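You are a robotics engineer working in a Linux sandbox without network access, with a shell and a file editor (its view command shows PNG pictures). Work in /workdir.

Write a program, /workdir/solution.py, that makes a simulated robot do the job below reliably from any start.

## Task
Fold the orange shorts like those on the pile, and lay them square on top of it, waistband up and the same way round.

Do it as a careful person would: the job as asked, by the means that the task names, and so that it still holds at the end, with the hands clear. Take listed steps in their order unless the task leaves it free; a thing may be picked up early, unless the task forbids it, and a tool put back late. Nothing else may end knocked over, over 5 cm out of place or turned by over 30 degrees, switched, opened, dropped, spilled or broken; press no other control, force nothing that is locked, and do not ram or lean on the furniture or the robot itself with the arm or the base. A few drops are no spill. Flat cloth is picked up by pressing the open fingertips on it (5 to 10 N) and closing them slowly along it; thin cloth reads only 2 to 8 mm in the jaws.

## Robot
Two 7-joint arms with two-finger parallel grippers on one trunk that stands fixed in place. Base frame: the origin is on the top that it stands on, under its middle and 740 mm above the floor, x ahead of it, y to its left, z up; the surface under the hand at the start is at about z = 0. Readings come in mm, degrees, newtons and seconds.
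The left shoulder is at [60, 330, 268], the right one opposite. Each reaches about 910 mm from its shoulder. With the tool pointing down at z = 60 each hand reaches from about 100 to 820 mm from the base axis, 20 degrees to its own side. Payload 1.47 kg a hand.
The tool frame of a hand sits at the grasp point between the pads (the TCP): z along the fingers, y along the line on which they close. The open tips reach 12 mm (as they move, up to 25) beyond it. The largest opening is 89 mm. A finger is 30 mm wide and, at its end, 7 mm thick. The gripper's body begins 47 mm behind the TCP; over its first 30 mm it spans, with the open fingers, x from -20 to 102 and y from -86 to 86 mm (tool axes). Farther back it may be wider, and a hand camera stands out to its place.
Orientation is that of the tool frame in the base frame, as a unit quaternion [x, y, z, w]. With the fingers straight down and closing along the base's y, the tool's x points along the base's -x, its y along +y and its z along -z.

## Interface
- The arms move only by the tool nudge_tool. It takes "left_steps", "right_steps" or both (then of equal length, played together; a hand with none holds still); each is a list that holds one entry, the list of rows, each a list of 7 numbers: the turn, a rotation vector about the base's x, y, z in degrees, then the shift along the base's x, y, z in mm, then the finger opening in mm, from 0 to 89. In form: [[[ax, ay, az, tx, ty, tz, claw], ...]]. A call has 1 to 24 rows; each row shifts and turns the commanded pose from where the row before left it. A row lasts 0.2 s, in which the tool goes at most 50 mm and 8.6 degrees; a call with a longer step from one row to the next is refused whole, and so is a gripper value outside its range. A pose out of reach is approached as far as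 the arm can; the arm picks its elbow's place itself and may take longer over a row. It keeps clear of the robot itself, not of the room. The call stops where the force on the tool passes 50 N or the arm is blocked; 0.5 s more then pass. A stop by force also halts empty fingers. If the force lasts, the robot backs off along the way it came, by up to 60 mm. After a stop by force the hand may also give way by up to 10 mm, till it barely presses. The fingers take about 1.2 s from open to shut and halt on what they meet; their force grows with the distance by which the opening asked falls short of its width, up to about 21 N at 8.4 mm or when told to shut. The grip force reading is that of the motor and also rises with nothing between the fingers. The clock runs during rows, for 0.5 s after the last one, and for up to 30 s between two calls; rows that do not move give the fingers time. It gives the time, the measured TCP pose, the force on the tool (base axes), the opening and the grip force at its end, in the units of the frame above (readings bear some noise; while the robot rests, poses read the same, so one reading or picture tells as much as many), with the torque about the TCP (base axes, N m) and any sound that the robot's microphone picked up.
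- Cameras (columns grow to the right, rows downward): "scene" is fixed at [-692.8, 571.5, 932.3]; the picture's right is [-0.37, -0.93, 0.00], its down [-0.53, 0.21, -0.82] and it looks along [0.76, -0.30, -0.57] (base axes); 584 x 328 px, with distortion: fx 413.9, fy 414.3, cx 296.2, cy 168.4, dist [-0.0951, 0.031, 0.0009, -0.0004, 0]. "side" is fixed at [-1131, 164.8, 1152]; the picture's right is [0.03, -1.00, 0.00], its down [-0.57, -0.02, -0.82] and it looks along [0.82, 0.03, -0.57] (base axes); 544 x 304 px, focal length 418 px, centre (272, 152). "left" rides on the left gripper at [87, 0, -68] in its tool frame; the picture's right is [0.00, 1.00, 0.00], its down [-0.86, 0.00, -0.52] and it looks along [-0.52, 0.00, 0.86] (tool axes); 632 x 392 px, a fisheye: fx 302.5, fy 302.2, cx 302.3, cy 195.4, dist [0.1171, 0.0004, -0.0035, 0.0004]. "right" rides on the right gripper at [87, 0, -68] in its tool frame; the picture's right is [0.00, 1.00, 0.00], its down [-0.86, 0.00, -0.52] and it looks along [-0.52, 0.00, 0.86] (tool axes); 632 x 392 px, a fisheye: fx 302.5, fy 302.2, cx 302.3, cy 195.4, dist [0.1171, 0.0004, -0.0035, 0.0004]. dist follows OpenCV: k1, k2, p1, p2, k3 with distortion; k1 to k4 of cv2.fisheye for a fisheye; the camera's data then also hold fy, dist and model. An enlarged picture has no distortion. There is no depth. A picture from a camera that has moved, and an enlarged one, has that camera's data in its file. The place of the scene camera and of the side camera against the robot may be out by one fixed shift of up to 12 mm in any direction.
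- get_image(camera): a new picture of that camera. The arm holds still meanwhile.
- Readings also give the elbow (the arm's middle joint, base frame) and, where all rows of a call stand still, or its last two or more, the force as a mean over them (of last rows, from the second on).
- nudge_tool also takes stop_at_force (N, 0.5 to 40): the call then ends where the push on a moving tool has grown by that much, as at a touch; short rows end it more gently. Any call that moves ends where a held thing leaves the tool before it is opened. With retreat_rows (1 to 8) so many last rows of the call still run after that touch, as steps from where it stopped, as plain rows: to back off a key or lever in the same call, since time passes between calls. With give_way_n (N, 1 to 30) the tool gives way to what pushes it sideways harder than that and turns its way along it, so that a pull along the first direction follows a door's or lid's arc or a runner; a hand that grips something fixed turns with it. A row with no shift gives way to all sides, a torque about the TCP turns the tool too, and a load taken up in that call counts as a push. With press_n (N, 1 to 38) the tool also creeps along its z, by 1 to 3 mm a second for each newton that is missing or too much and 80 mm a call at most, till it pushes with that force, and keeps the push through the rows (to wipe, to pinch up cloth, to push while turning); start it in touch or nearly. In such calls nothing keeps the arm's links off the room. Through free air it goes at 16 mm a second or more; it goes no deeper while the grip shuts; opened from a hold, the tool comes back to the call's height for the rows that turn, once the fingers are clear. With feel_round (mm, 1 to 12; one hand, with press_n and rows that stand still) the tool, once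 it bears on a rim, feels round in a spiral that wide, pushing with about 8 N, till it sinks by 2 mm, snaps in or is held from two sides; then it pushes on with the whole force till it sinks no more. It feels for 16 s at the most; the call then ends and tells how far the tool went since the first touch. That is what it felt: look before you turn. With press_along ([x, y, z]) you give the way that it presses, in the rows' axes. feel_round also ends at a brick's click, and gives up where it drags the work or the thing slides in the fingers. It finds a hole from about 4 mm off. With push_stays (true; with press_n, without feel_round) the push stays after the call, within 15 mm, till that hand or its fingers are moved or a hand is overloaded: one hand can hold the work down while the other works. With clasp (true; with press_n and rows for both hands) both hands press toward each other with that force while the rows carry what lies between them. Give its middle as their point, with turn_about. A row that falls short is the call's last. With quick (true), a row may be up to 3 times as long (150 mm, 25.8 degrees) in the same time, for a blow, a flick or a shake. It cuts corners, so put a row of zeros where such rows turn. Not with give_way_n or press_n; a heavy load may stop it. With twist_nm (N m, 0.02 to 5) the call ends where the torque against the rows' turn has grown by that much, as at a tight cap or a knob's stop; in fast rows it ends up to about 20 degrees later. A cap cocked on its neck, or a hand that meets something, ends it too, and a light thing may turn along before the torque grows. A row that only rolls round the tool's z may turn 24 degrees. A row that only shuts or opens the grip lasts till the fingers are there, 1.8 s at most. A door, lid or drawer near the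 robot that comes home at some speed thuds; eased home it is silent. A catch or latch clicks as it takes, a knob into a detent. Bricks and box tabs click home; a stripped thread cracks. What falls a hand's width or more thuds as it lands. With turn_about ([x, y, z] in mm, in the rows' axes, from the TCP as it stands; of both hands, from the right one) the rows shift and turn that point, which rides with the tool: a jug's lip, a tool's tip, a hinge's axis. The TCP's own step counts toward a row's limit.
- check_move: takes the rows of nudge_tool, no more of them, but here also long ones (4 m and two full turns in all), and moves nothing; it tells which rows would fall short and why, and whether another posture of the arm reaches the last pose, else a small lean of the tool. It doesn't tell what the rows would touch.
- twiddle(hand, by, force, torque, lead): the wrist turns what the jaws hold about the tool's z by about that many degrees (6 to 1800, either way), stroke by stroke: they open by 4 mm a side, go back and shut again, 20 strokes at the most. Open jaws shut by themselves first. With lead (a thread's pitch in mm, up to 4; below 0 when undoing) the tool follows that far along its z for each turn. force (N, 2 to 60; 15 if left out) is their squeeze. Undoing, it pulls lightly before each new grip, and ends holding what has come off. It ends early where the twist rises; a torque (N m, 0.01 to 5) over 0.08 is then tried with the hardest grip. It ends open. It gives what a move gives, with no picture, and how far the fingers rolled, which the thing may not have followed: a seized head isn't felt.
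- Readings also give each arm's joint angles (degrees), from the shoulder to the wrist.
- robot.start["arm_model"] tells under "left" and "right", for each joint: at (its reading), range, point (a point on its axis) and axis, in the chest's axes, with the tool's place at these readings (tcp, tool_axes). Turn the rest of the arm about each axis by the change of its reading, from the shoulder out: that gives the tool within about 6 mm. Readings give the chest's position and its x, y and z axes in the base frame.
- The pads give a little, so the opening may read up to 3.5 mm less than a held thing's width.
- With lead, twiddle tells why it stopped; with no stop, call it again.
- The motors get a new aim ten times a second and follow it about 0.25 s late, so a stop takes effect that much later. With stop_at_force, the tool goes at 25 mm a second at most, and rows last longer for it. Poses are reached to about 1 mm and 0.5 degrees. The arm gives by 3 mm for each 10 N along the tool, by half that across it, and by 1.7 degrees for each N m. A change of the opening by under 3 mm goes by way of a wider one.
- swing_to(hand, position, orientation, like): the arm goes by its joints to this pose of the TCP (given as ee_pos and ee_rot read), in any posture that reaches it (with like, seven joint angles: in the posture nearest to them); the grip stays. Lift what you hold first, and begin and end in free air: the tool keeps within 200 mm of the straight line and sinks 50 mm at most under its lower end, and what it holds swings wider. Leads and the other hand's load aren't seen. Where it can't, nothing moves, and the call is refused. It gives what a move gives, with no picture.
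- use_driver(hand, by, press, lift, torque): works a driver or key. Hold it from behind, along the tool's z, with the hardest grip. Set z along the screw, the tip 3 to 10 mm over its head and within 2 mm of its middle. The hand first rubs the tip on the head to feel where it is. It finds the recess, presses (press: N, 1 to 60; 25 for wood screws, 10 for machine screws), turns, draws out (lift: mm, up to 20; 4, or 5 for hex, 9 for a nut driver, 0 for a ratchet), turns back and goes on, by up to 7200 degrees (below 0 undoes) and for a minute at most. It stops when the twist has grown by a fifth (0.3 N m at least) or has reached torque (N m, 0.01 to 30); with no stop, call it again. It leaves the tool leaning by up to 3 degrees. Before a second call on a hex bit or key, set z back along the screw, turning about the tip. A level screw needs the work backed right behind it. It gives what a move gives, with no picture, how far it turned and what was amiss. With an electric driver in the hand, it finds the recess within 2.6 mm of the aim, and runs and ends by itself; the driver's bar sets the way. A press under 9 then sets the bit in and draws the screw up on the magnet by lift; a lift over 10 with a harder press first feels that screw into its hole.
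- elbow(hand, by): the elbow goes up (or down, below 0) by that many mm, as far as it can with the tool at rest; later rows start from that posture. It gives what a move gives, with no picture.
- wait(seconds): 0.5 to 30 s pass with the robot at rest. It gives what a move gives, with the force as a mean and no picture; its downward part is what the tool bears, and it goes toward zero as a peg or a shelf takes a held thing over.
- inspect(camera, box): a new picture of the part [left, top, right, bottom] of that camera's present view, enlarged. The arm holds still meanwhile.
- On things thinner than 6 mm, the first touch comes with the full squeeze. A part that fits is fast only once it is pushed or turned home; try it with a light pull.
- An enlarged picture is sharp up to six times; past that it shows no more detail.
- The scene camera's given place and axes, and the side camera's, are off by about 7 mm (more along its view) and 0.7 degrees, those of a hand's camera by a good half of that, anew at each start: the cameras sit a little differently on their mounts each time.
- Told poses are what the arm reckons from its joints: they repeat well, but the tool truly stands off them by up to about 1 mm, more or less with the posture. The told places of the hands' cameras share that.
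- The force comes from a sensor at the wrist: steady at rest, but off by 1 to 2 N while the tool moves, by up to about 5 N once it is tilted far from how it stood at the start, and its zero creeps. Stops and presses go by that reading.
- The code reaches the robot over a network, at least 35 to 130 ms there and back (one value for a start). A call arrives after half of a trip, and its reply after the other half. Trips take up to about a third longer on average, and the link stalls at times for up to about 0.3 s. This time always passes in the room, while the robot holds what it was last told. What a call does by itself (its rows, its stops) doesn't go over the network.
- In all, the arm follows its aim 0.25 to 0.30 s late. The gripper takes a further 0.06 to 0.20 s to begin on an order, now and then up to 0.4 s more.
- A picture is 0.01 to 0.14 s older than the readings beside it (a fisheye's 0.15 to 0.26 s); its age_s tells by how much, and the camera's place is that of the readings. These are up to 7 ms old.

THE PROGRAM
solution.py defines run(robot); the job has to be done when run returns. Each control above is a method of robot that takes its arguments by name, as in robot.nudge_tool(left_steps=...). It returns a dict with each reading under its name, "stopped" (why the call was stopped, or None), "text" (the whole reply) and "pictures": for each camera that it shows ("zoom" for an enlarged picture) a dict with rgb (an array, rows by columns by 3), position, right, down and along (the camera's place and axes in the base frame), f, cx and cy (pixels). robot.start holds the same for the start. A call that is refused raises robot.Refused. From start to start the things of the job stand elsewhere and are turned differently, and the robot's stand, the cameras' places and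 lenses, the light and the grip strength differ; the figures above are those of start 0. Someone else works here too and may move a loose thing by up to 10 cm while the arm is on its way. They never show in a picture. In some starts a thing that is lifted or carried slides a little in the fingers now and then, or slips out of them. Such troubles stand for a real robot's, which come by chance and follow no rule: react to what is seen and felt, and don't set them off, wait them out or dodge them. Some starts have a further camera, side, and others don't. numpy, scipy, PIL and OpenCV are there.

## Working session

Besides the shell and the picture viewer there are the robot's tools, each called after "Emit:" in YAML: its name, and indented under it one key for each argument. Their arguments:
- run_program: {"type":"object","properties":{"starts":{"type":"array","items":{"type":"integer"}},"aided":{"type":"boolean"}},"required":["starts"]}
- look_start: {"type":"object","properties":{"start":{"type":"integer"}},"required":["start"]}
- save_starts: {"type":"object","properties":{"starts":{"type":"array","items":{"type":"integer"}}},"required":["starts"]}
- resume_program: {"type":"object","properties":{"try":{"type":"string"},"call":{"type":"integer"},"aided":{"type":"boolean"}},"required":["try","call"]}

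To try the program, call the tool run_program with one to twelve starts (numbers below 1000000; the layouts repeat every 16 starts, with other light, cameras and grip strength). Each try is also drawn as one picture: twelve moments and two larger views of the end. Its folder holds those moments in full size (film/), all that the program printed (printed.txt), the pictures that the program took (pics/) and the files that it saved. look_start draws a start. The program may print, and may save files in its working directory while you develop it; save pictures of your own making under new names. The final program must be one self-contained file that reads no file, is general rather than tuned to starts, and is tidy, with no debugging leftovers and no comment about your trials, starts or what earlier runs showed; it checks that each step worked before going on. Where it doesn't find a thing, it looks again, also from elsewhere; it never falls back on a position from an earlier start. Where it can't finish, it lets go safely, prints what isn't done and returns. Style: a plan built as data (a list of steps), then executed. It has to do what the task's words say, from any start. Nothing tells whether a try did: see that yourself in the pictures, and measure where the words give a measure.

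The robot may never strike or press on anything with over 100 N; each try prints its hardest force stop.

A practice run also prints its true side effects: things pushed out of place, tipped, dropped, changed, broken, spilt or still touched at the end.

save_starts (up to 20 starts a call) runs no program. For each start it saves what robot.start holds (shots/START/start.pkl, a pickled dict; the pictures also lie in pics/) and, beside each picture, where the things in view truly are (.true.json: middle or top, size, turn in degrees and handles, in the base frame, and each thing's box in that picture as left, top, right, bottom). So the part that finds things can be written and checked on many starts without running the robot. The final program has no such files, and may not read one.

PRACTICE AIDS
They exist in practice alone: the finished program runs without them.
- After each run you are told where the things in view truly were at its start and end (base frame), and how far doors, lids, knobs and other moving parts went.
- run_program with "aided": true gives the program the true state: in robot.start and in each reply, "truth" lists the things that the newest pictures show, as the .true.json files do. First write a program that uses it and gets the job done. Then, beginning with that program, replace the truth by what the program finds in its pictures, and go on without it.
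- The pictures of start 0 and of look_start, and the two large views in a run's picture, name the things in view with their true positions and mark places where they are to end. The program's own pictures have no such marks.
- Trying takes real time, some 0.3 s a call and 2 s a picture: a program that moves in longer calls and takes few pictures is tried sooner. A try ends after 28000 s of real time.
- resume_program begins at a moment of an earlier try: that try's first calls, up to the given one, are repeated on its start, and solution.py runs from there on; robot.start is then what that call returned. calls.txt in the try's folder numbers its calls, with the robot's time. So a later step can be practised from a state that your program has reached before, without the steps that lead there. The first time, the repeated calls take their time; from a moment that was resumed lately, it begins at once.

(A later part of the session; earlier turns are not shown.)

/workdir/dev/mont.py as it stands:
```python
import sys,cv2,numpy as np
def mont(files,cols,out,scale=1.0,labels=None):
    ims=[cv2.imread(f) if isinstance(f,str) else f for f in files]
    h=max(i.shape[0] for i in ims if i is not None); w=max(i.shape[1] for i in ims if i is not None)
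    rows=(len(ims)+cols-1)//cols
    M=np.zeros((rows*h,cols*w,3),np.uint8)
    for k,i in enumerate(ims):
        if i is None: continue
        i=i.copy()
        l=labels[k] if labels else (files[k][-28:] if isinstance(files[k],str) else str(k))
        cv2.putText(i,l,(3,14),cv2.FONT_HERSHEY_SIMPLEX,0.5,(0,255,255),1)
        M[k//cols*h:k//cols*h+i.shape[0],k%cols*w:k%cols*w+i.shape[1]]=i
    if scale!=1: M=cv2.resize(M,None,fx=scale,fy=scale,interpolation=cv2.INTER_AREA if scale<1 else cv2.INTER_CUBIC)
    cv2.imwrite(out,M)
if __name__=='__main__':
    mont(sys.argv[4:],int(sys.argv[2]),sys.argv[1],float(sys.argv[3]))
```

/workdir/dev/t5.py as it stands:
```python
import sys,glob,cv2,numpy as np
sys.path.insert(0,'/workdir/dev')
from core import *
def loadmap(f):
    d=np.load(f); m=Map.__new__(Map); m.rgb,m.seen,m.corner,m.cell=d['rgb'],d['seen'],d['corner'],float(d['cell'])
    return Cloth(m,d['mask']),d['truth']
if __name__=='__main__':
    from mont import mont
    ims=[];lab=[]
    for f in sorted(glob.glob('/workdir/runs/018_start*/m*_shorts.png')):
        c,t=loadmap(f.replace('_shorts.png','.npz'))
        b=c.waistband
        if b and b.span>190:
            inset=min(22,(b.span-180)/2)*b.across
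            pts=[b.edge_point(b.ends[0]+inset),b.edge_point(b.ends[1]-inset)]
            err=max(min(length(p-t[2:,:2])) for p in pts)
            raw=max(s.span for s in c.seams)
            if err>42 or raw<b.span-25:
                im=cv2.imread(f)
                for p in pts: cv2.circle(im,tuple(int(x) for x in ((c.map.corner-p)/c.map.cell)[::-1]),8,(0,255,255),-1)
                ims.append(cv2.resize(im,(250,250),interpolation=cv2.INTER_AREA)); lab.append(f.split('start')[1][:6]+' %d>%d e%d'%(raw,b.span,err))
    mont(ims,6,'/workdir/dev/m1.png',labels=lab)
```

```bash
cd /workdir; sed -n 830,1090p dev/core.py; cat dev/hook.py; cat dev/mk.sh
```

```text
            frame, overlap = cloth.fit(FLAT)
            if overlap < 0.7:
                break
            tucked = cloth.extreme(frame, (0, 1), 25)[1] - cloth.extreme(frame, (0, -1), 25)[1] < 236
            if not tucked and overlap > 0.93 and cloth.gap(frame.place(FLAT)) < 19:
                return
            if tucked or attempt % 2 or not self.waist_grips(cloth):
                hems = self.share([frame.place(cloth.extreme(frame, (1, side))) for side in (1, -1)])
                if not hems or not all(map(self.is_free, hems.values())):
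                    break
                self.spread(cloth, hems)
                self.see_shorts(MIDDLE)
        raise Trouble('the shorts would not lie flat')

    def turn_over(self, edges, inward, depth, travel, rise, land, leans):
        """Pinch an edge with both hands and carry it over in an arc.

        travel: hand -> how far the edge goes. leans: of the fingers along that way, at its start and end.
        """
        way = angle_of(inward)
        starts = {h: edges[h] + inward * depth for h in HANDS}
        shifts = {h: inward * (travel[h] - 2 * depth) for h in HANDS}
        yaws = choose_yaws({h: [(starts[h], way), (starts[h] + shifts[h], way)] for h in HANDS})
        close = length(edges['left'] - edges['right']) < 170
        apart = {h: 13 * close * direction(edges[OTHER[h]] - edges[h]) for h in HANDS}
        self.arms.pinch({h: (edges[h], inward, yaws[h][0], leans[0] * inward + apart[h]) for h in HANDS}, depth)
        path = []
        for angle in np.radians(np.arange(30, 181, 30)):
            part = (1 - np.cos(angle)) / 2
            path.append({h: Pose(starts[h] + shifts[h] * part, land + rise * np.sin(angle), yaws[h][0],
                                 np.interp(part, (0, 1), leans) * inward + apart[h]) for h in HANDS})
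        self.arms.follow(path, step=30)

    def fold_leg_on_leg(self):
        """Lay one half on the other, so that the packet is as the pile's once it is turned over."""
        cloth = self.shorts
        frame, overlap = cloth.fit(FLAT)
        frame = replace(frame, side=-self.pile.side)
        lifted = {at: cloth.extreme(frame, (0, -1), at) for at in (65, 280)}
        widths = {at: cloth.extreme(frame, (0, 1), at)[1] - uv[1] for at, uv in lifted.items()}
        edges = {h: frame.place(lifted[at]) for h, at in zip(HANDS, lifted)}
        if overlap < 0.91 or not all(reaches(h, edges[h]) and reaches(h, edges[h] + frame.v * widths[at]) for h, at in zip(HANDS, lifted)):
            raise Trouble('the shorts do not lie flat in front of the robot')
        self.turn_over(edges, frame.v, 30, {h: w - 6 for h, w in zip(HANDS, widths.values())}, 0.42 * (widths[65] - 60), 12, (5, -20))
        self.arms.let_go(dict.fromkeys(HANDS, frame.v), stroke=30)
        self.seam = frame

    def see_half(self):
        """The shorts lying leg on leg, and their frame."""
        cloth = self.see_shorts(self.seam.place((165, 95)), 500, 10)
        frame, overlap = cloth.fit(LEG_ON_LEG, (self.seam.side,))
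        if overlap < 0.88 or cloth.gap(frame.place(LEG_ON_LEG)) > 28:
            raise Trouble('the halves do not lie on each other')
        uv = frame.local(cloth.rim)
        point, along = fit_line(cloth.rim[(uv[:, 0] > 15) & (uv[:, 0] < 170) & (uv[:, 1] < 40)])
        frame = Frame(point, along * np.sign(along @ frame.u), frame.side)
        return cloth, replace(frame, origin=frame.place((cloth.extreme(frame, (-1, 0), 65)[0], 0)))

    def fold_legs_up(self):
        """Fold the legs up over the seat, to the depth of the pile."""
        cloth, frame = self.see_half()
        hands = HANDS if frame.v[1] < 0 else HANDS[::-1]
        hems = {h: cloth.extreme(frame, (1, 0), at) for h, at in zip(hands, (74, 164))}
        lag = dict(zip(hands, (18, 0)))     # the crotch holds the inner end of the fold back
        travel = {h: 2 * (uv[0] - self.pile_size[0] + ROLL) + lag[h] for h, uv in hems.items()}
        self.turn_over({h: frame.place(uv) for h, uv in hems.items()}, -frame.u, 38, travel, 70, 20, (7, 8))
        self.arms.let_go(dict.fromkeys(HANDS, -frame.u), stroke=20)
        self.seam = frame

    def feel_pile(self):
        """Touch the top of the pile for its height."""
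        spot = self.pile.place((70, 110))
        hand = nearer_hand(spot)
        pose = Pose(spot, 200, bearing(hand, spot), -15 * unit(bearing(hand, spot)))
        self.arms.swing(hand, pose)
        self.arms.follow([{hand: pose.but(z=130)}])
        touched = self.arms.feel({hand: pose.but(z=10)}, 3)
        top = self.arms.now(hand).z - 2
        self.arms.follow([{hand: pose.but(grip=45)}])
        if not touched:
            raise Trouble('the pile is not where it was')
        self.pile_top = top

    def aim_camera(self):
        """Two looks at the pile, with the hand turned round between them, show how far its camera's aim is off."""
        hand = nearer_hand(self.pile.origin)
        self.squint[hand] = np.zeros(2)
        places, axes = [], []
        for turn in (101, -101):
            self.measure_pile(turn)
            yaw = self.arms.now(hand).yaw
            places.append(self.pile.place((95, 70)))
            axes.append(np.array([unit(yaw), unit(yaw + 90)]).T)
        error = np.linalg.solve(axes[0] - axes[1], places[0] - places[1])
        if length(error) > 16:
            raise Trouble('the pile moved between two looks')
        self.squint[hand] = error / PILE_VIEW

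    def measure_pile(self, turn=101):
        """The pile's place and size, from its three straight edges."""
        cloth = self.see_pile(self.pile.place((100, 90)), self.pile_top, turn)
        frame, overlap = cloth.fit(FOLDED, (self.pile.side,))
        if overlap < 0.88:
            raise Trouble('the pile is not clear to see')
        uv = frame.local(cloth.rim)
        lines = [fit_line(cloth.rim[(uv[:, 0] > 15) & (uv[:, 0] < 170) & (uv[:, 1] < 30)]),
                 fit_line(cloth.rim[(uv[:, 0] < 25) & (uv[:, 1] > 15) & (uv[:, 1] < 115)]),
                 fit_line(cloth.rim[(uv[:, 0] > 165) & (uv[:, 1] > 15) & (uv[:, 1] < 170)])]
        turn = np.mean([wrap(angle_of(along) - angle_of(frame.u), 90) for _, along in lines])
        frame = replace(frame, u=unit(angle_of(frame.u) + turn))
        seam, waist, fold = (frame.local(point) for point, _ in lines)
        self.pile = replace(frame, origin=frame.place((waist[0], seam[1])))
        self.pile_size = np.array([fold[0] - waist[0], self.pile.local(cloth.rim)[:, 1].max()])

    def see_packet(self):
        """The folded shorts on the table: their frame, squared to the two folds, and their size."""
        cloth = self.see_shorts(self.seam.place((90, 95)), 440, 15)
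        uv = self.seam.local(cloth.rim)
        sides = [cloth.rim[(uv[:, 0] > 25) & (uv[:, 0] < 135) & (uv[:, 1] < 60)],
                 cloth.rim[(uv[:, 0] > 120) & (uv[:, 1] > 25) & (uv[:, 1] < 160)]]
        turns = [wrap(angle_of(fit_line(side)[1]) - angle_of(self.seam.u), 90) for side in sides]
        frame = replace(self.seam, u=unit(angle_of(self.seam.u) + np.mean(turns)))
        uv = frame.local(cloth.rim)
        size = np.ptp(uv, axis=0)
        crooked = np.ptp(frame.local(sides[1])[:, 0])
        if crooked > 16 or np.any(np.abs(size + [ROLL - 5, 0] - self.pile_size) > 15):
            raise Trouble('the folded shorts are not the shape of those on the pile')
        return cloth, replace(frame, origin=frame.place(uv.min(0))), size

    def lay_on_pile(self):
        """Take the packet by its cross fold and trail it onto the pile, turned over so that the waistband is up."""
        cloth, frame, size = self.see_packet()
        hand = nearer_hand(self.pile.origin)
        depth, middle, pile = 36, 92, self.pile
        fold = cloth.extreme(frame, (1, 0), middle)
        edge = frame.place(fold)
        goal = np.array([(self.pile_size[0] + fold[0] + ROLL) / 2 - 23, (self.pile_size[1] - size[1]) / 2 + middle])
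        way, end = angle_of(-frame.u), angle_of(pile.u)
        first, _, last = choose_yaws({hand: [(edge, way), (pile.place((0, goal[1])), end), (pile.place(goal), end)]})[hand]
        self.arms.park(OTHER[hand])
        self.arms.pinch({hand: (edge, -frame.u, first, -20 * frame.u)}, depth, spare=20)
        pose = self.arms.now(hand)
        hang = size[0] - 5

        def over(along, up, lean):
            return {hand: Pose(pile.place((along, goal[1])), self.pile_top + up, last, -lean * pile.u)}

        high = self.pile_top + hang + 40
        ahead = round_shoulder(hand, pose.xy, pile.place((-35, goal[1])), 0.5)
        self.arms.follow([{hand: pose.but(xy=pose.xy - 30 * frame.u, z=90, lean=-10 * frame.u)},
                          {hand: pose.but(xy=pose.xy - 110 * frame.u, z=high, lean=np.zeros(2))},
                          {hand: Pose(ahead, high, last)}, over(-35, hang + 40, 0)], step=30)
        self.arms.follow([over(-35, hang - 25, 0), over(50, 95, 15), over(goal[0] - 45, 50, 25), over(goal[0], 16, 30)], step=25)
        self.arms.let_go({hand: pile.u}, stroke=35)

    def pat_down(self):
        """Press the folds of the packet flat with the closed fingertips."""
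        hand = nearer_hand(self.pile.origin)
        path = []
        for xy in self.pile.place(PATS):
            lean = np.clip((270 - length(xy - SHOULDER[hand])) / 4.5, 0, 38)
            down = Pose(xy, self.pile_top + 11 + lean / 8, angle_of(-self.pile.u), lean * direction(SHOULDER[hand] - xy))
            up = down.but(z=self.pile_top + 65)
            path += [up, up, down, down, up]
        self.arms.swing(hand, path[0].but(z=self.pile_top + 140))
        self.arms.follow([{hand: pose} for pose in (*path, path[-1].but(z=self.pile_top + 140, grip=45))], step=30)

    def check_pile(self):
        """Nothing may stick out from the pile, and the waistband has to show on top, along the pile's own."""
        cloth = self.see_pile(self.pile.place((100, 90)), self.pile_top + 12)
        uv = self.pile.local(cloth.rim)
        self.overhang = np.r_[-uv.min(0), uv.max(0) - self.pile_size]
        if self.overhang.max() > 15:
            raise Trouble('the shorts stick out from the pile')
        if not any(seam.span > 70 and seam.down @ self.pile.u > 0.98 and np.abs(self.pile.local(seam.ends)[:, 0] - BAND - 4).max() < 20
                   for seam in cloth.seams):
            raise Trouble('the waistband does not lie along that of the pile')

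    def take_off_pile(self):
        """If the shorts were left on the pile, pluck them off it and trail them out on the free part of the table."""
        if self.arms.last_hold is None or length(self.arms.last_hold - self.pile.place((95, 100))) > 170:
            return
        hand = nearer_hand(self.pile.origin)
        spot = self.pile.place((np.clip(self.pile.local(self.arms.last_hold)[0], 60, 110), 95))
        yaw = bearing(hand, spot)
        way = unit(yaw + 90)
        self.arms.park(OTHER[hand])
        self.arms.pinch({hand: (spot - 18 * way, way, yaw, -15 * unit(yaw))}, 36, self.pile_top + 15, spare=0)
        self.trail(hand)
        self.measure_pile()

    def clear(self):
        for hand in HANDS:
            self.arms.park(hand)

    def recover(self):
        """After trouble: lay down what is held, open the hands and lift them."""
        arms = self.arms
        self.held = []
        poses = {h: arms.now(h) for h in arms.holding}
        if len(poses) == 2 or any(p.z < 150 for p in poses.values()):
            arms.holding.clear()
            arms.play(arms.rows([{h: p.but(z=min(p.z, self.pile_top + 25)) for h, p in poses.items()}], 35))
        for hand in HANDS:
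            if hand not in arms.holding:
                pose = arms.now(hand).but(grip=45)
                arms.play(arms.rows([{hand: pose}, {hand: pose.but(z=max(pose.z, 180))}], 35))
        for hand in list(arms.holding):
            arms.park(OTHER[hand])
            self.trail(hand)


@dataclass(frozen=True)
class Step:
    name: str
    action: callable
    back_to: str    # the step to go on from after trouble


FIND, AGAIN, OPEN = 'find the shorts and the pile', 'keep the pile free', 'open the shorts out'
PLAN = [
    Step(FIND, Job.find_things, FIND),
    Step("feel the pile's height", Job.feel_pile, FIND),
    Step('check the camera', Job.aim_camera, FIND),
    Step(AGAIN, Job.take_off_pile, OPEN),
    Step(OPEN, Job.open_out, AGAIN),
    Step('lay them flat', Job.lay_flat, OPEN),
    Step('fold leg on leg', Job.fold_leg_on_leg, OPEN),
    Step('fold the legs up', Job.fold_legs_up, OPEN),
    Step('measure the pile', Job.measure_pile, FIND),
    Step('lay them on the pile', Job.lay_on_pile, AGAIN),
    Step('pat them down', Job.pat_down, 'check the pile'),
    Step('check the pile', Job.check_pile, AGAIN),
    Step('take the hands away', Job.clear, 'take the hands away'),
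]
TROUBLES = 4


def run(robot):
    job = Job(robot)
    names = [step.name for step in PLAN]
    at = troubles = 0
    while at < len(PLAN):
        step = PLAN[at]
        try:
            step.action(job)
            at += 1
        except (Trouble, robot.Refused) as trouble:
            print(f'{step.name}: {trouble}')
            troubles += 1
            try:
                job.recover()
            except (Trouble, robot.Refused) as further:
                print(f'while letting go: {further}')
            if troubles >= TROUBLES:
                print('Not done: ' + '; '.join(names[at:]))
                return
            at = names.index(step.back_to)
    print('The shorts lie folded on the pile.')


# ======== development hooks
import time as _time, traceback as _tb, functools as _ft
_T0 = _time.time(); _N = [0]; _TRUTH = {}
def log(*a):
    with open('log.txt', 'a') as f: print(*a, file=f)
def _r(x): return np.round(np.asarray(x, float)).astype(int).tolist()
class _Spy:
    def __init__(s, robot): s._r = robot; s.start = robot.start; s.Refused = robot.Refused; s.t = robot.start['time']; s.n = 0
    def __getattr__(s, name):
        f = getattr(s._r, name)
        def g(**k):
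            s.n += 1
            if s.t > globals().get('T_MAX', 1e9): raise SystemExit
            try: r = f(**k)
            except s.Refused as e: log('   REFUSED', name, e, k if name == 'swing_to' else ''); raise
            s.t = r.get('time', s.t)
            for t in r.get('truth', []): _TRUTH[t['name'] + (str(round(t['centre'][2] / 15 - .5)) if 'folded' in t['name'] else '')] = t
            if name in ('nudge_tool', 'swing_to'):
                hs = [k['hand']] if 'hand' in k else [h for h in HANDS if h + '_steps' in k]
                log(f'   {s.n} {name[:5]} t={s.t:.0f}', *[f"{h[0]}{_r(r[h+'_ee_pos'])} F{_r(r[h+'_ft_force'])} w{r[h+'_grip_width']} q{_r(r[h+'_joint angles'])}".replace(', ', ',') for h in hs],
                    'top%d' % _TRUTH['orange shorts']['top_z'] if 'orange shorts' in _TRUTH else '', 'STOP ' + str(r['stopped']) if r['stopped'] else '', *['NOTE ' + l for l in r['text'].splitlines() if 'short' in l and 'shorts' not in l or 'heard' in l or 'sound' in l])
            return r
        return g
def _truth():
    t = _TRUTH.get('orange shorts')
    return f"T{_r(t['own_corners'])} n{_r(t['neck'])} open {t['lies_open']} top {t['top_z']}".replace(', ', ',') if t else ''
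def _save(cloth, tag, outline=None):
    im = cloth.map.rgb[..., ::-1].copy(); m = cloth.map
    def px(p): return tuple(int(x) for x in ((m.corner - np.asarray(p)[:2]) / m.cell)[::-1])
    _N[0] += 1
    np.savez_compressed(f'm{_N[0]:02d}.npz', rgb=m.rgb, mask=cloth.mask, seen=m.seen, corner=m.corner, cell=m.cell, truth=np.array(_TRUTH.get('orange shorts', {}).get('own_corners', [])))
    for i, p in enumerate(_TRUTH.get('orange shorts', {}).get('own_corners', [])): cv2.circle(im, px(p), 5, (255, 255, 0) if i < 2 else (255, 0, 255), 2)
    cv2.imwrite(f'm{_N[0]:02d}_{tag}.png', im)
def _wrap(cls, name, after=None):
    f = getattr(cls, name)
    @_ft.wraps(f)
    def g(self, *a, **k):
        r = f(self, *a, **k)
        if after: after(self, r, *a, **k)
        return r
    setattr(cls, name, g)
def _say(cls, name):
    f = getattr(cls, name)
    def g(self, *a, **k):
        log(' >', name); return f(self, *a, **k)
    setattr(cls, name, g)
_wrap(Job, 'see_shorts', lambda s, r, *a, **k: (_save(r, 'shorts'), log(f' seen m{_N[0]:02d}', _r(r.centre), 'area', round(len(r.points) * r.map.cell ** 2 / 1e3), _truth())))
_wrap(Job, 'see_pile', lambda s, r, *a, **k: (_save(r, 'pile'), log(f' pile m{_N[0]:02d}', _r(r.centre), [(_r(t['centre']), t['yaw']) for n, t in _TRUTH.items() if 'folded' in n], _truth())))
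_wrap(Cloth, 'fit', lambda s, r, o, *a: log('  fit', {len(FLAT): 'flat', len(FOLDED): 'folded', len(LEG_ON_LEG): 'half'}[len(o)], _r(r[0].origin), round(angle_of(r[0].u), 1), r[0].side, 'iou %.3f gap %.0f' % (r[1], s.gap(r[0].place(o)))))
_wrap(Job, 'see_packet', lambda s, r: log('  packet', _r(r[1].origin), round(angle_of(r[1].u), 1), _r(r[2])))
_wrap(Job, 'measure_pile', lambda s, r, *a: log('  PILE', np.round(s.pile.origin, 1), round(angle_of(s.pile.u), 1), _r(s.pile_size), 'top', round(s.pile_top, 1)))
_wrap(Job, 'waist_grips', lambda s, r, c, l=0: log('  band', c.waistband and round(c.waistband.span), bool(r)))
for _n in ('draw_out', 'spread', 'hang_by_waist', 'recover', 'swap_legs'): _say(Job, _n)
def _step(step):
    def act(job):
        log(f'## {step.name} t={job.robot.t:.0f} real={_time.time() - _T0:.0f} call={job.robot.n}')
        if step.name == globals().get('STOP_AT'): raise SystemExit
        try: step.action(job)
        except Exception as e: log('!! ', repr(e)); raise
        finally:
            if step.action.__name__ == 'lay_on_pile' and job.robot.start.get('truth'):
                try: job.check_pile()
                except Trouble: pass
                log('  BEFORE', _r(job.overhang))
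            if step.action.__name__ == 'aim_camera': log('  squint', job.squint['right'] * 370)
            if step.action.__name__ == 'check_pile': log('  OVERHANG', _r(getattr(job, 'overhang', [])))
    return replace(step, action=act)
PLAN = [_step(s) for s in PLAN]
_run = run
def run(robot):
    try: _run(_Spy(robot))
    except SystemExit: pass
    log('END real=%.0f' % (_time.time() - _T0))
#!/bin/bash
cd /workdir; cat dev/core.py dev/hook.py > solution.py; for a in "$@"; do echo "$a" >> solution.py; done; python3 -c "import solution"
```

```bash
cd /workdir; python3 dev/ends.py 027 4 340 "(-1,)"; cd dev; python3 t7.py 027; cat t7.py; cat ends.py; cat maps.py; ls ../runs/027_start68 ../runs/027_start69
```

```text
start64 half dir -1.4 waist [-4, 0, -4] hems [316, 316, 316] | waist [-1, -1, -2] fold [154, 158, 161, 162, 162] side [3, 0, 1]
start65 half dir -5.9 waist [-3, 0, -2] hems [317, 316, 316] | waist [-4, -1, -3] fold [151, 153, 155, 155, 156] side [1, -1, 0]
start68 half dir 1.1 waist [36, 0, 0] hems [319, 319, 321] | waist [-1, 0, 0] fold [155, 158, 158, 158, 157] side [1, 0, -1]
start69 half dir 7.6 waist [71, 0, 2] hems [313, 311, 310] | waist [2, -2, 0] fold [153, 155, 157, 157, 157] side [-1, 0, -3]
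start70 half dir 0.8 waist [153, 0, -1] hems [310, 310, 314] | waist [-4, -1, -2] fold [150, 154, 154, 155, 154] side [1, -2, 0]
start71 half dir -8.7 waist [-3, 0, 3] hems [320, 321, 322] | waist [0, 3, 3] fold [155, 159, 160, 159, 158] side [4, 1, 3]
start72 half dir 1.0 waist [-2, 0, -6] hems [311, 313, 315] | waist [-1, 0, -4] fold [159, 160, 161, 162, 164] side [0, 0, 0]
start73 half dir -0.3 waist [-3, 0, -1] hems [319, 317, 317] | waist [1, 2, 0] fold [158, 161, 162, 161, 162] side [0, 1, 4]
start76 half dir 0.9 waist [-1, 0, -5] hems [313, 311, 310] | waist [0, 1, -4] fold [164, 166, 167, 168, 168] side [1, 1, 2]
start77 half dir -8.7 waist [196, 0, -1] hems [316, 320, 319] | waist [-6, -3, -4] fold [153, 156, 156, 155, 154] side [0, -3, -6]
from t5 import *
import re
for d in sorted(glob.glob(f'/workdir/runs/{sys.argv[1]}_start*')):
    L=open(d+'/log.txt').read()
    for m in re.finditer(r'seen m(\d+)[^\n]*\n  fit half \[(\d+), (-?\d+)\] (\S+)(?:(?!fit half).)*?seen m(\d+)',L,re.S):
        c,t=loadmap(f'{d}/m{m[1]}.npz'); f=Frame(np.array([float(m[2]),float(m[3])]),unit(float(m[4])),-1)
        uv=f.local(c.rim)
        p,a=fit_line(c.rim[(uv[:,0]>15)&(uv[:,0]<170)&(uv[:,1]<40)]); f=Frame(p,a*np.sign(a@f.u),-1); f=replace(f,origin=f.place((c.extreme(f,(-1,0),65)[0],0)))
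        c2,t2=loadmap(f'{d}/m{m[5]}.npz')
        print(d[-7:],'half dir %.1f'%angle_of(f.u),'waist',[round(c.extreme(f,(-1,0),v)[0]) for v in (15,65,115)],'hems',[round(c.extreme(f,(1,0),v)[0]) for v in (76,120,166)],'| waist',[round(c2.extreme(f,(-1,0),v)[0]) for v in (15,65,115)],'fold',[round(c2.extreme(f,(1,0),v)[0]) for v in (15,50,92,130,166)],'side',[round(c2.extreme(f,(0,-1),u)[1]) for u in (25,80,140)])
import glob,subprocess,re,sys
args=[]
for d in sorted(glob.glob(f'/workdir/runs/{sys.argv[1]}_start*')):
    L=open(d+'/log.txt').read()
    for m in re.finditer('OVERHANG',L):
        ks=re.findall(r'(seen|pile) m(\d+)',L[:m.start()])
        ks=[int(k) for _,k in ks]
        pick=[ks[i] for i in eval(sys.argv[4] if len(sys.argv)>4 else '(-5,-4,-2,-1)')]
        args+=[f'{d.split("/")[-1]}:{k}-{k}' for k in pick]
subprocess.run(['python3','/workdir/dev/maps.py',sys.argv[2],sys.argv[3],*args])
import sys,glob,cv2,numpy as np
sys.path.insert(0,'/workdir/dev')
from mont import mont
ims=[];lab=[]
size=int(sys.argv[2])
for d in sys.argv[3:]:
    d,_,rng=d.partition(':')
    fs=sorted(glob.glob(f'/workdir/runs/{d}/m*_*.png'))
    if rng:
        a,b=[int(x) for x in rng.split('-')]; fs=[f for f in fs if a<=int(f.split('/m')[-1][:2])<=b]
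    for f in fs:
        i=cv2.imread(f); S=480
        if i.shape[0]<S:
            p=S-i.shape[0]; i=cv2.copyMakeBorder(i,p//2,p-p//2,p//2,p-p//2,cv2.BORDER_CONSTANT)
        ims.append(cv2.resize(i,(size,size),interpolation=cv2.INTER_AREA)); lab.append(d.split('start')[-1]+' '+f.split('/')[-1][:3])
mont(ims,int(sys.argv[1]),'/workdir/dev/m1.png',labels=lab)
../runs/027_start68:
calls.txt
film
film.png
log.txt
m01.npz
m01_pile.png
m02.npz
m02_pile.png
m03.npz
m03_pile.png
m04.npz
m04_pile.png
m05.npz
m05_shorts.png
m06.npz
m06_shorts.png
m07.npz
m07_shorts.png
m08.npz
m08_shorts.png
m09.npz
m09_shorts.png
m10.npz
m10_shorts.png
m11.npz
m11_shorts.png
m12.npz
m12_shorts.png
m13.npz
m13_shorts.png
m14.npz
m14_shorts.png
m15.npz
m15_shorts.png
m16.npz
m16_shorts.png
m17.npz
m17_pile.png
m18.npz
m18_shorts.png
m19.npz
m19_pile.png
m20.npz
m20_shorts.png
m21.npz
m21_shorts.png
m22.npz
m22_shorts.png
m23.npz
m23_shorts.png
m24.npz
m24_shorts.png
pics
printed.txt
solution.py

../runs/027_start69:
calls.txt
film
film.png
log.txt
m01.npz
m01_pile.png
m02.npz
m02_pile.png
m03.npz
m03_pile.png
m04.npz
m04_shorts.png
m05.npz
m05_shorts.png
m06.npz
m06_shorts.png
m07.npz
m07_shorts.png
m08.npz
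m08_shorts.png
m09.npz
m09_shorts.png
m10.npz
m10_shorts.png
m11.npz
m11_shorts.png
m12.npz
m12_pile.png
m13.npz
m13_shorts.png
m14.npz
m14_pile.png
m15.npz
m15_shorts.png
m16.npz
m16_shorts.png
m17.npz
m17_shorts.png
m18.npz
m18_shorts.png
m19.npz
m19_shorts.png
m20.npz
m20_shorts.png
m21.npz
m21_shorts.png
m22.npz
m22_shorts.png
m23.npz
m23_shorts.png
pics
printed.txt
solution.py
```

View /workdir/dev/m1.png

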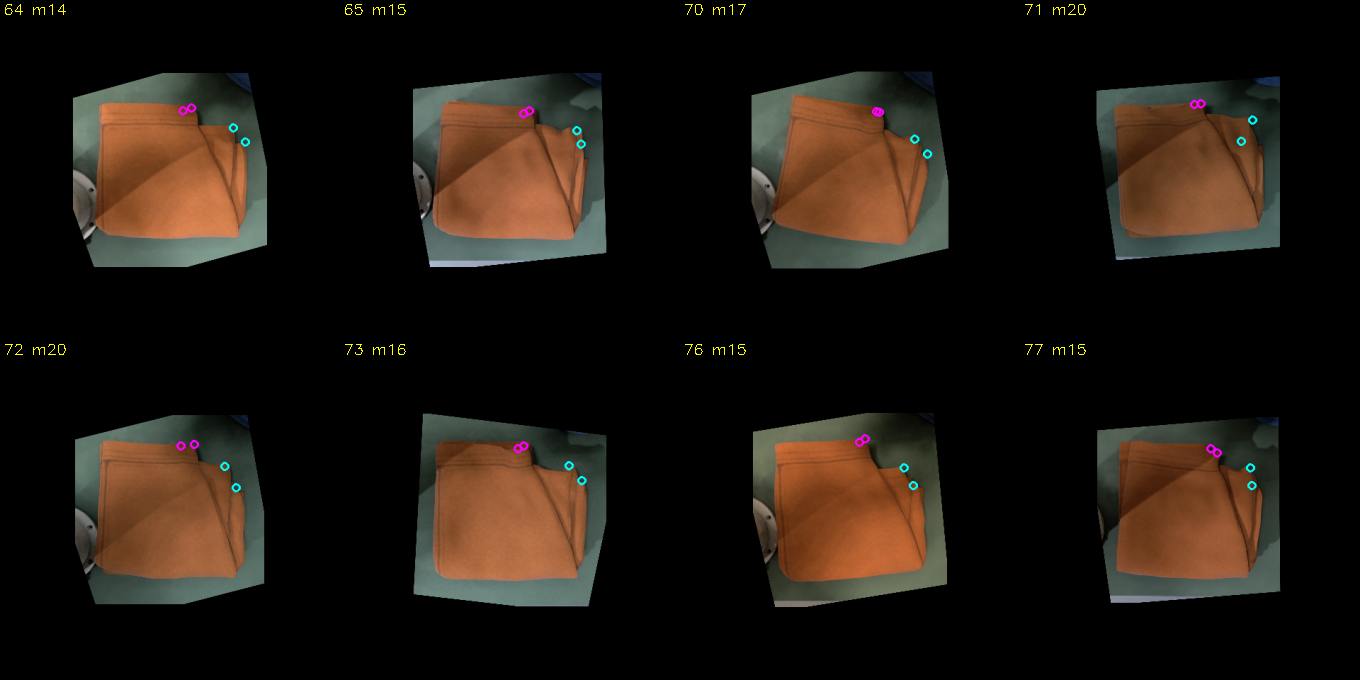

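```bash
cd /workdir; python3 dev/maps.py 4 340 027_start68:15-18 027_start69:10-13 027_start66:14-18; cp dev/m1.png dev/m2.png; grep -n "seen\|packet\|PILE\|fit" runs/027_start68/log.txt | tail -22; grep -n "seen\|packet\|PILE\|fit" runs/027_start69/log.txt | sed -n 12,40p
```

```text
94: seen m09 [419, -56] area 95 T[[528,-155,18],[551,125,20],[260,29,3],[287,-154,5]] n[290,-52,1] open 0.83 top 32.0
95:  fit flat [258, -73] 3.2 1 iou 0.847 gap 56
111: seen m10 [454, -75] area 97 T[[563,-218,10],[589,123,26],[301,30,15],[323,-176,5]] n[295,-88,2] open 0.84 top 44.0
129: seen m11 [421, -63] area 100 T[[582,-232,5],[554,133,20],[258,31,2],[278,-170,4]] n[281,-72,3] open 0.87 top 31.0
130:  fit flat [257, -75] 3.8 1 iou 0.901 gap 18
145: seen m12 [435, -61] area 102 T[[590,-251,10],[592,131,11],[282,57,3],[281,-171,18]] n[270,-65,2] open 0.88 top 32.0
161: seen m13 [417, -69] area 107 T[[569,-260,11],[567,128,12],[258,56,4],[254,-177,18]] n[248,-68,2] open 0.93 top 23.0
162:  fit flat [249, -69] 0.2 1 iou 0.958 gap 11
164:  fit flat [249, -69] 0.2 1 iou 0.958 gap 11
179: seen m14 [419, -70] area 107 T[[569,-260,11],[572,119,24],[265,61,4],[254,-174,18]] n[250,-65,2] open 0.93 top 34.0
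197: seen m15 [420, -68] area 107 T[[568,-263,11],[573,127,19],[263,61,6],[257,-171,20]] n[252,-63,2] open 0.93 top 30.0
198:  fit flat [253, -67] -0.5 1 iou 0.957 gap 10
200:  fit flat [253, -67] -0.5 1 iou 0.957 gap 10
211: seen m16 [420, -159] area 56 T[[569,-266,10],[567,-255,21],[269,-183,36],[256,-173,18]] n[249,-69,10] open 0.48 top 37.0
212:  fit half [250, -67] -0.1 -1 iou 0.951 gap 18
223:  fit folded [161, -430] 174.8 1 iou 0.963 gap 10
227: seen m18 [329, -168] area 32 T[[276,-278,17],[264,-266,11],[265,-185,28],[254,-175,13]] n[248,-70,10] open 0.29 top 47.0
238: seen m20 [329, -167] area 33 T[[276,-278,17],[264,-266,11],[265,-185,28],[254,-175,13]] n[248,-70,10] open 0.29 top 47.0
250: seen m21 [468, -307] area 30 T[[431,-276,1],[407,-251,2],[441,-221,19],[453,-219,48]] n[378,-295,30] open 0.26 top 57.0
262: seen m22 [400, -164] area 49 T[[337,30,9],[463,-371,13],[441,-209,1],[379,-34,1]] n[417,-121,1] open 0.43 top 52.0
277: seen m23 [442, -69] area 90 T[[594,117,12],[569,-257,23],[308,-223,14],[294,8,26]] n[288,-102,5] open 0.78 top 37.0
290: seen m24 [394, -193] area 51 T[[472,-419,13],[366,28,13],[403,-83,23],[439,-285,12]] n[425,-180,5] open 0.45 top 46.0
81: seen m08 [433, -181] area 47 T[[477,-423,22],[335,3,21],[362,-89,1],[515,-174,41]] n[476,-104,3] open 0.42 top 54.0
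96: seen m09 [444, -61] area 90 T[[608,-258,30],[591,126,22],[278,30,22],[309,-202,11]] n[285,-93,2] open 0.79 top 43.0
116: seen m10 [413, -54] area 104 T[[579,-241,9],[541,149,21],[234,53,8],[256,-187,15]] n[243,-73,2] open 0.93 top 31.0
117:  fit flat [247, -72] 6.1 1 iou 0.951 gap 8
119:  fit flat [247, -72] 6.1 1 iou 0.951 gap 8
130: seen m11 [421, -151] area 52 T[[579,-248,10],[575,-222,21],[276,-206,27],[254,-188,7]] n[245,-83,18] open 0.47 top 33.0
131:  fit half [243, -81] 7.1 -1 iou 0.924 gap 14
142:  fit folded [193, -412] -179.9 1 iou 0.953 gap 12
146: seen m13 [333, -175] area 32 T[[303,-292,32],[277,-274,16],[272,-208,26],[251,-188,6]] n[243,-83,18] open 0.29 top 48.0
157: seen m15 [334, -174] area 33 T[[303,-292,32],[277,-274,16],[272,-208,26],[251,-188,6]] n[243,-83,18] open 0.29 top 48.0
169: seen m16 [472, -299] area 29 T[[431,-288,1],[399,-257,8],[437,-212,19],[430,-221,50]] n[364,-303,26] open 0.26 top 55.0
181: seen m17 [408, -168] area 52 T[[318,11,18],[457,-371,15],[448,-174,2],[369,-9,1]] n[382,-98,2] open 0.47 top 59.0
196: seen m18 [457, -66] area 85 T[[596,121,13],[560,-263,25],[365,-201,1],[294,10,13]] n[304,-107,1] open 0.75 top 40.0
212: seen m19 [505, -34] area 54 T[[356,2,2],[545,-247,16],[404,-22,20],[583,132,14]] n[488,74,8] open 0.48 top 34.0
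224: seen m20 [436, -192] area 66 T[[484,-400,19],[313,-2,23],[424,6,13],[467,-172,1]] n[449,-87,1] open 0.59 top 40.0
239: seen m21 [445, -63] area 90 T[[570,-276,22],[583,128,21],[277,28,8],[321,-211,15]] n[290,-101,3] open 0.81 top 32.0
257: seen m22 [416, -72] area 104 T[[557,-265,8],[572,108,19],[258,61,8],[248,-180,17]] n[241,-67,2] open 0.92 top 30.0
258:  fit flat [251, -66] -2.7 1 iou 0.944 gap 15
260:  fit flat [251, -66] -2.7 1 iou 0.944 gap 15
272: seen m23 [411, -163] area 55 T[[552,-275,4],[554,-254,20],[253,-182,36],[247,-182,15]] n[238,-71,7] open 0.5 top 38.0
273:  fit half [241, -67] -0.8 -1 iou 0.939 gap 18
```

View /workdir/dev/m2.png

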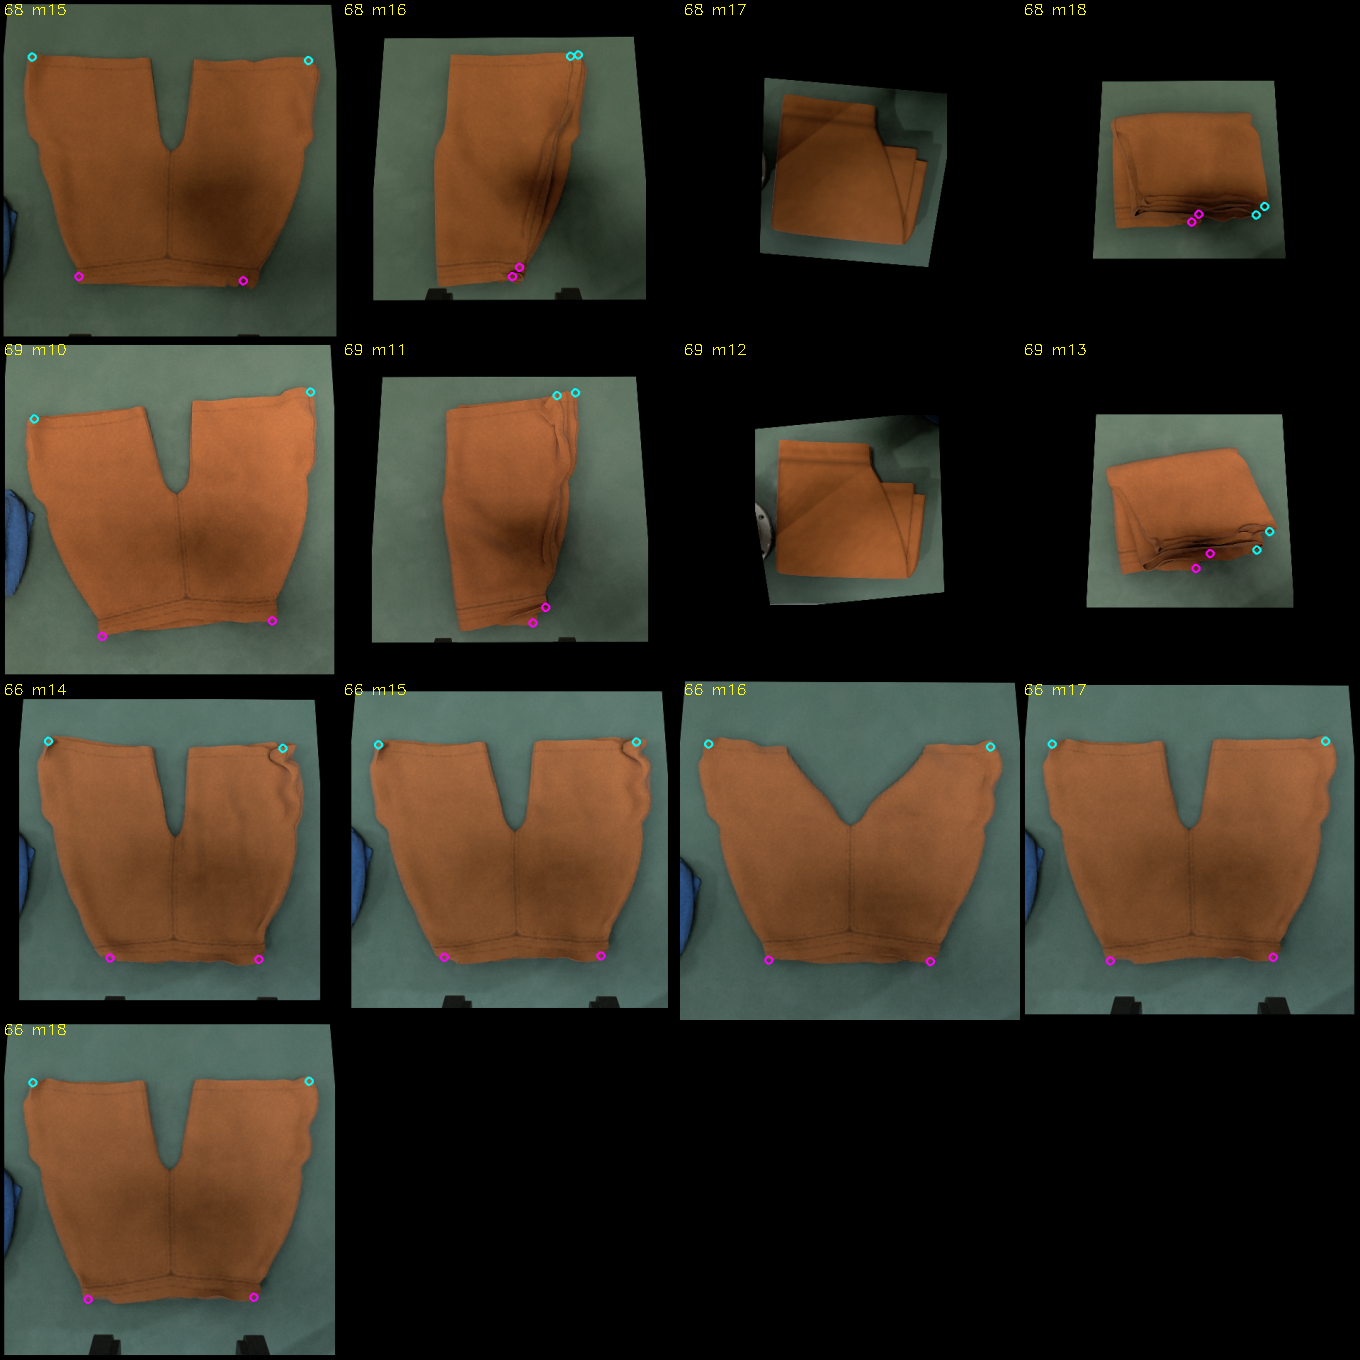

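```bash
cd /workdir; grep -h "PILE" runs/027_start6[4-9]/log.txt runs/027_start7*/log.txt | awk '{print}' | head -50; cd dev; cat t8.py; cat t5.py; python3 t8.py 027_start66:15,17,18 027_start70:11,12 027_start64:9; grep -n "seen m1[4-8]" ../runs/027_start66/log.txt
```

```text
  PILE [ 215.9 -399. ] -179.2 [189, 208] top 45.8
  PILE [ 217.  -401.5] -179.5 [188, 208] top 45.8
  PILE [ 194.1 -429.4] 176.5 [189, 209] top 46.5
  PILE [ 199.8 -427.3] 176.6 [189, 209] top 46.5
  PILE [ 206.9 -447.2] 173.6 [185, 204] top 46.0
  PILE [ 213.4 -451.3] 173.6 [185, 204] top 46.0
  PILE [ 183.4 -428.2] -172.0 [192, 212] top 46.0
  PILE [ 188.9 -428.8] -172.0 [192, 212] top 46.0
  PILE [ 161.3 -431.6] 173.7 [191, 210] top 46.8
  PILE [ 162.9 -427.1] 173.8 [191, 211] top 46.8
  PILE [ 205.2 -412.4] 177.8 [188, 206] top 45.9
  PILE [ 190.1 -421.3] 177.7 [188, 207] top 45.9
  PILE [ 226.7 -426.7] 171.9 [189, 207] top 46.3
  PILE [ 219.7 -425.6] 171.7 [189, 208] top 46.3
  PILE [ 180.9 -436.9] -175.7 [189, 208] top 45.3
  PILE [ 185.8 -428.4] -175.5 [189, 209] top 45.3
  PILE [ 212.  -408.1] 179.7 [188, 207] top 46.6
  PILE [ 209.7 -400.8] 179.9 [188, 208] top 46.6
  PILE [ 147.  -473.5] -179.6 [193, 213] top 46.3
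  PILE [ 154.2 -465.7] -179.3 [193, 213] top 46.3
  PILE [ 196.2 -396.9] -176.9 [189, 208] top 45.5
  PILE [ 191.8 -404.4] -176.5 [189, 208] top 45.5
  PILE [ 191.7 -427.9] 179.3 [188, 207] top 46.5
  PILE [ 187.5 -434.1] 179.3 [188, 207] top 46.5
import sys,glob,re,cv2,numpy as np
from core import *
from mont import mont
def loadmap(f):
    d=np.load(f); m=Map.__new__(Map); m.rgb=d['rgb']; m.seen=d['seen']; m.corner=d['corner']; m.cell=float(d['cell'])
    return Cloth(m,d['mask']),d['truth']
ims=[];lab=[]
for a in sys.argv[1:]:
    d,_,k=a.partition(':')
    for kk in k.split(','):
        c,t=loadmap(f'/workdir/runs/{d}/m{int(kk):02d}.npz')
        f,o=c.fit(FLAT)
        im=c.map.rgb[...,::-1].copy()
        p=((c.map.corner-f.place(FLAT))/c.map.cell)[:,::-1]
        cv2.polylines(im,[np.rint(p).astype(np.int32)],True,(255,255,255),1)
        ims.append(cv2.resize(im,(450,450))); lab.append(f'{d[-2:]} {kk} {o:.3f} g{c.gap(f.place(FLAT)):.0f} A{c.area/AREA:.2f}')
mont(ims,3,'/workdir/dev/m1.png',labels=lab)
import sys,glob,cv2,numpy as np
sys.path.insert(0,'/workdir/dev')
from core import *
def loadmap(f):
    d=np.load(f); m=Map.__new__(Map); m.rgb,m.seen,m.corner,m.cell=d['rgb'],d['seen'],d['corner'],float(d['cell'])
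    return Cloth(m,d['mask']),d['truth']
if __name__=='__main__':
    from mont import mont
    ims=[];lab=[]
    for f in sorted(glob.glob('/workdir/runs/018_start*/m*_shorts.png')):
        c,t=loadmap(f.replace('_shorts.png','.npz'))
        b=c.waistband
        if b and b.span>190:
            inset=min(22,(b.span-180)/2)*b.across
            pts=[b.edge_point(b.ends[0]+inset),b.edge_point(b.ends[1]-inset)]
            err=max(min(length(p-t[2:,:2])) for p in pts)
            raw=max(s.span for s in c.seams)
            if err>42 or raw<b.span-25:
                im=cv2.imread(f)
                for p in pts: cv2.circle(im,tuple(int(x) for x in ((c.map.corner-p)/c.map.cell)[::-1]),8,(0,255,255),-1)
                ims.append(cv2.resize(im,(250,250),interpolation=cv2.INTER_AREA)); lab.append(f.split('start')[1][:6]+' %d>%d e%d'%(raw,b.span,err))
    mont(ims,6,'/workdir/dev/m1.png',labels=lab)
177: seen m14 [412, -51] area 93 T[[552,-205,28],[562,126,21],[256,39,1],[254,-171,12]] n[247,-64,2] open 0.85 top 34.0
197: seen m15 [414, -56] area 97 T[[560,-227,28],[556,137,20],[256,44,1],[258,-177,11]] n[250,-71,2] open 0.89 top 35.0
213: seen m16 [448, -65] area 95 T[[596,-263,15],[600,135,14],[295,50,2],[293,-178,12]] n[288,-71,2] open 0.86 top 28.0
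231: seen m17 [416, -62] area 100 T[[562,-252,18],[558,134,19],[252,52,2],[257,-178,11]] n[252,-71,2] open 0.91 top 30.0
251: seen m18 [413, -66] area 101 T[[558,-260,16],[556,130,19],[250,52,2],[253,-182,11]] n[248,-75,2] open 0.92 top 30.0
```

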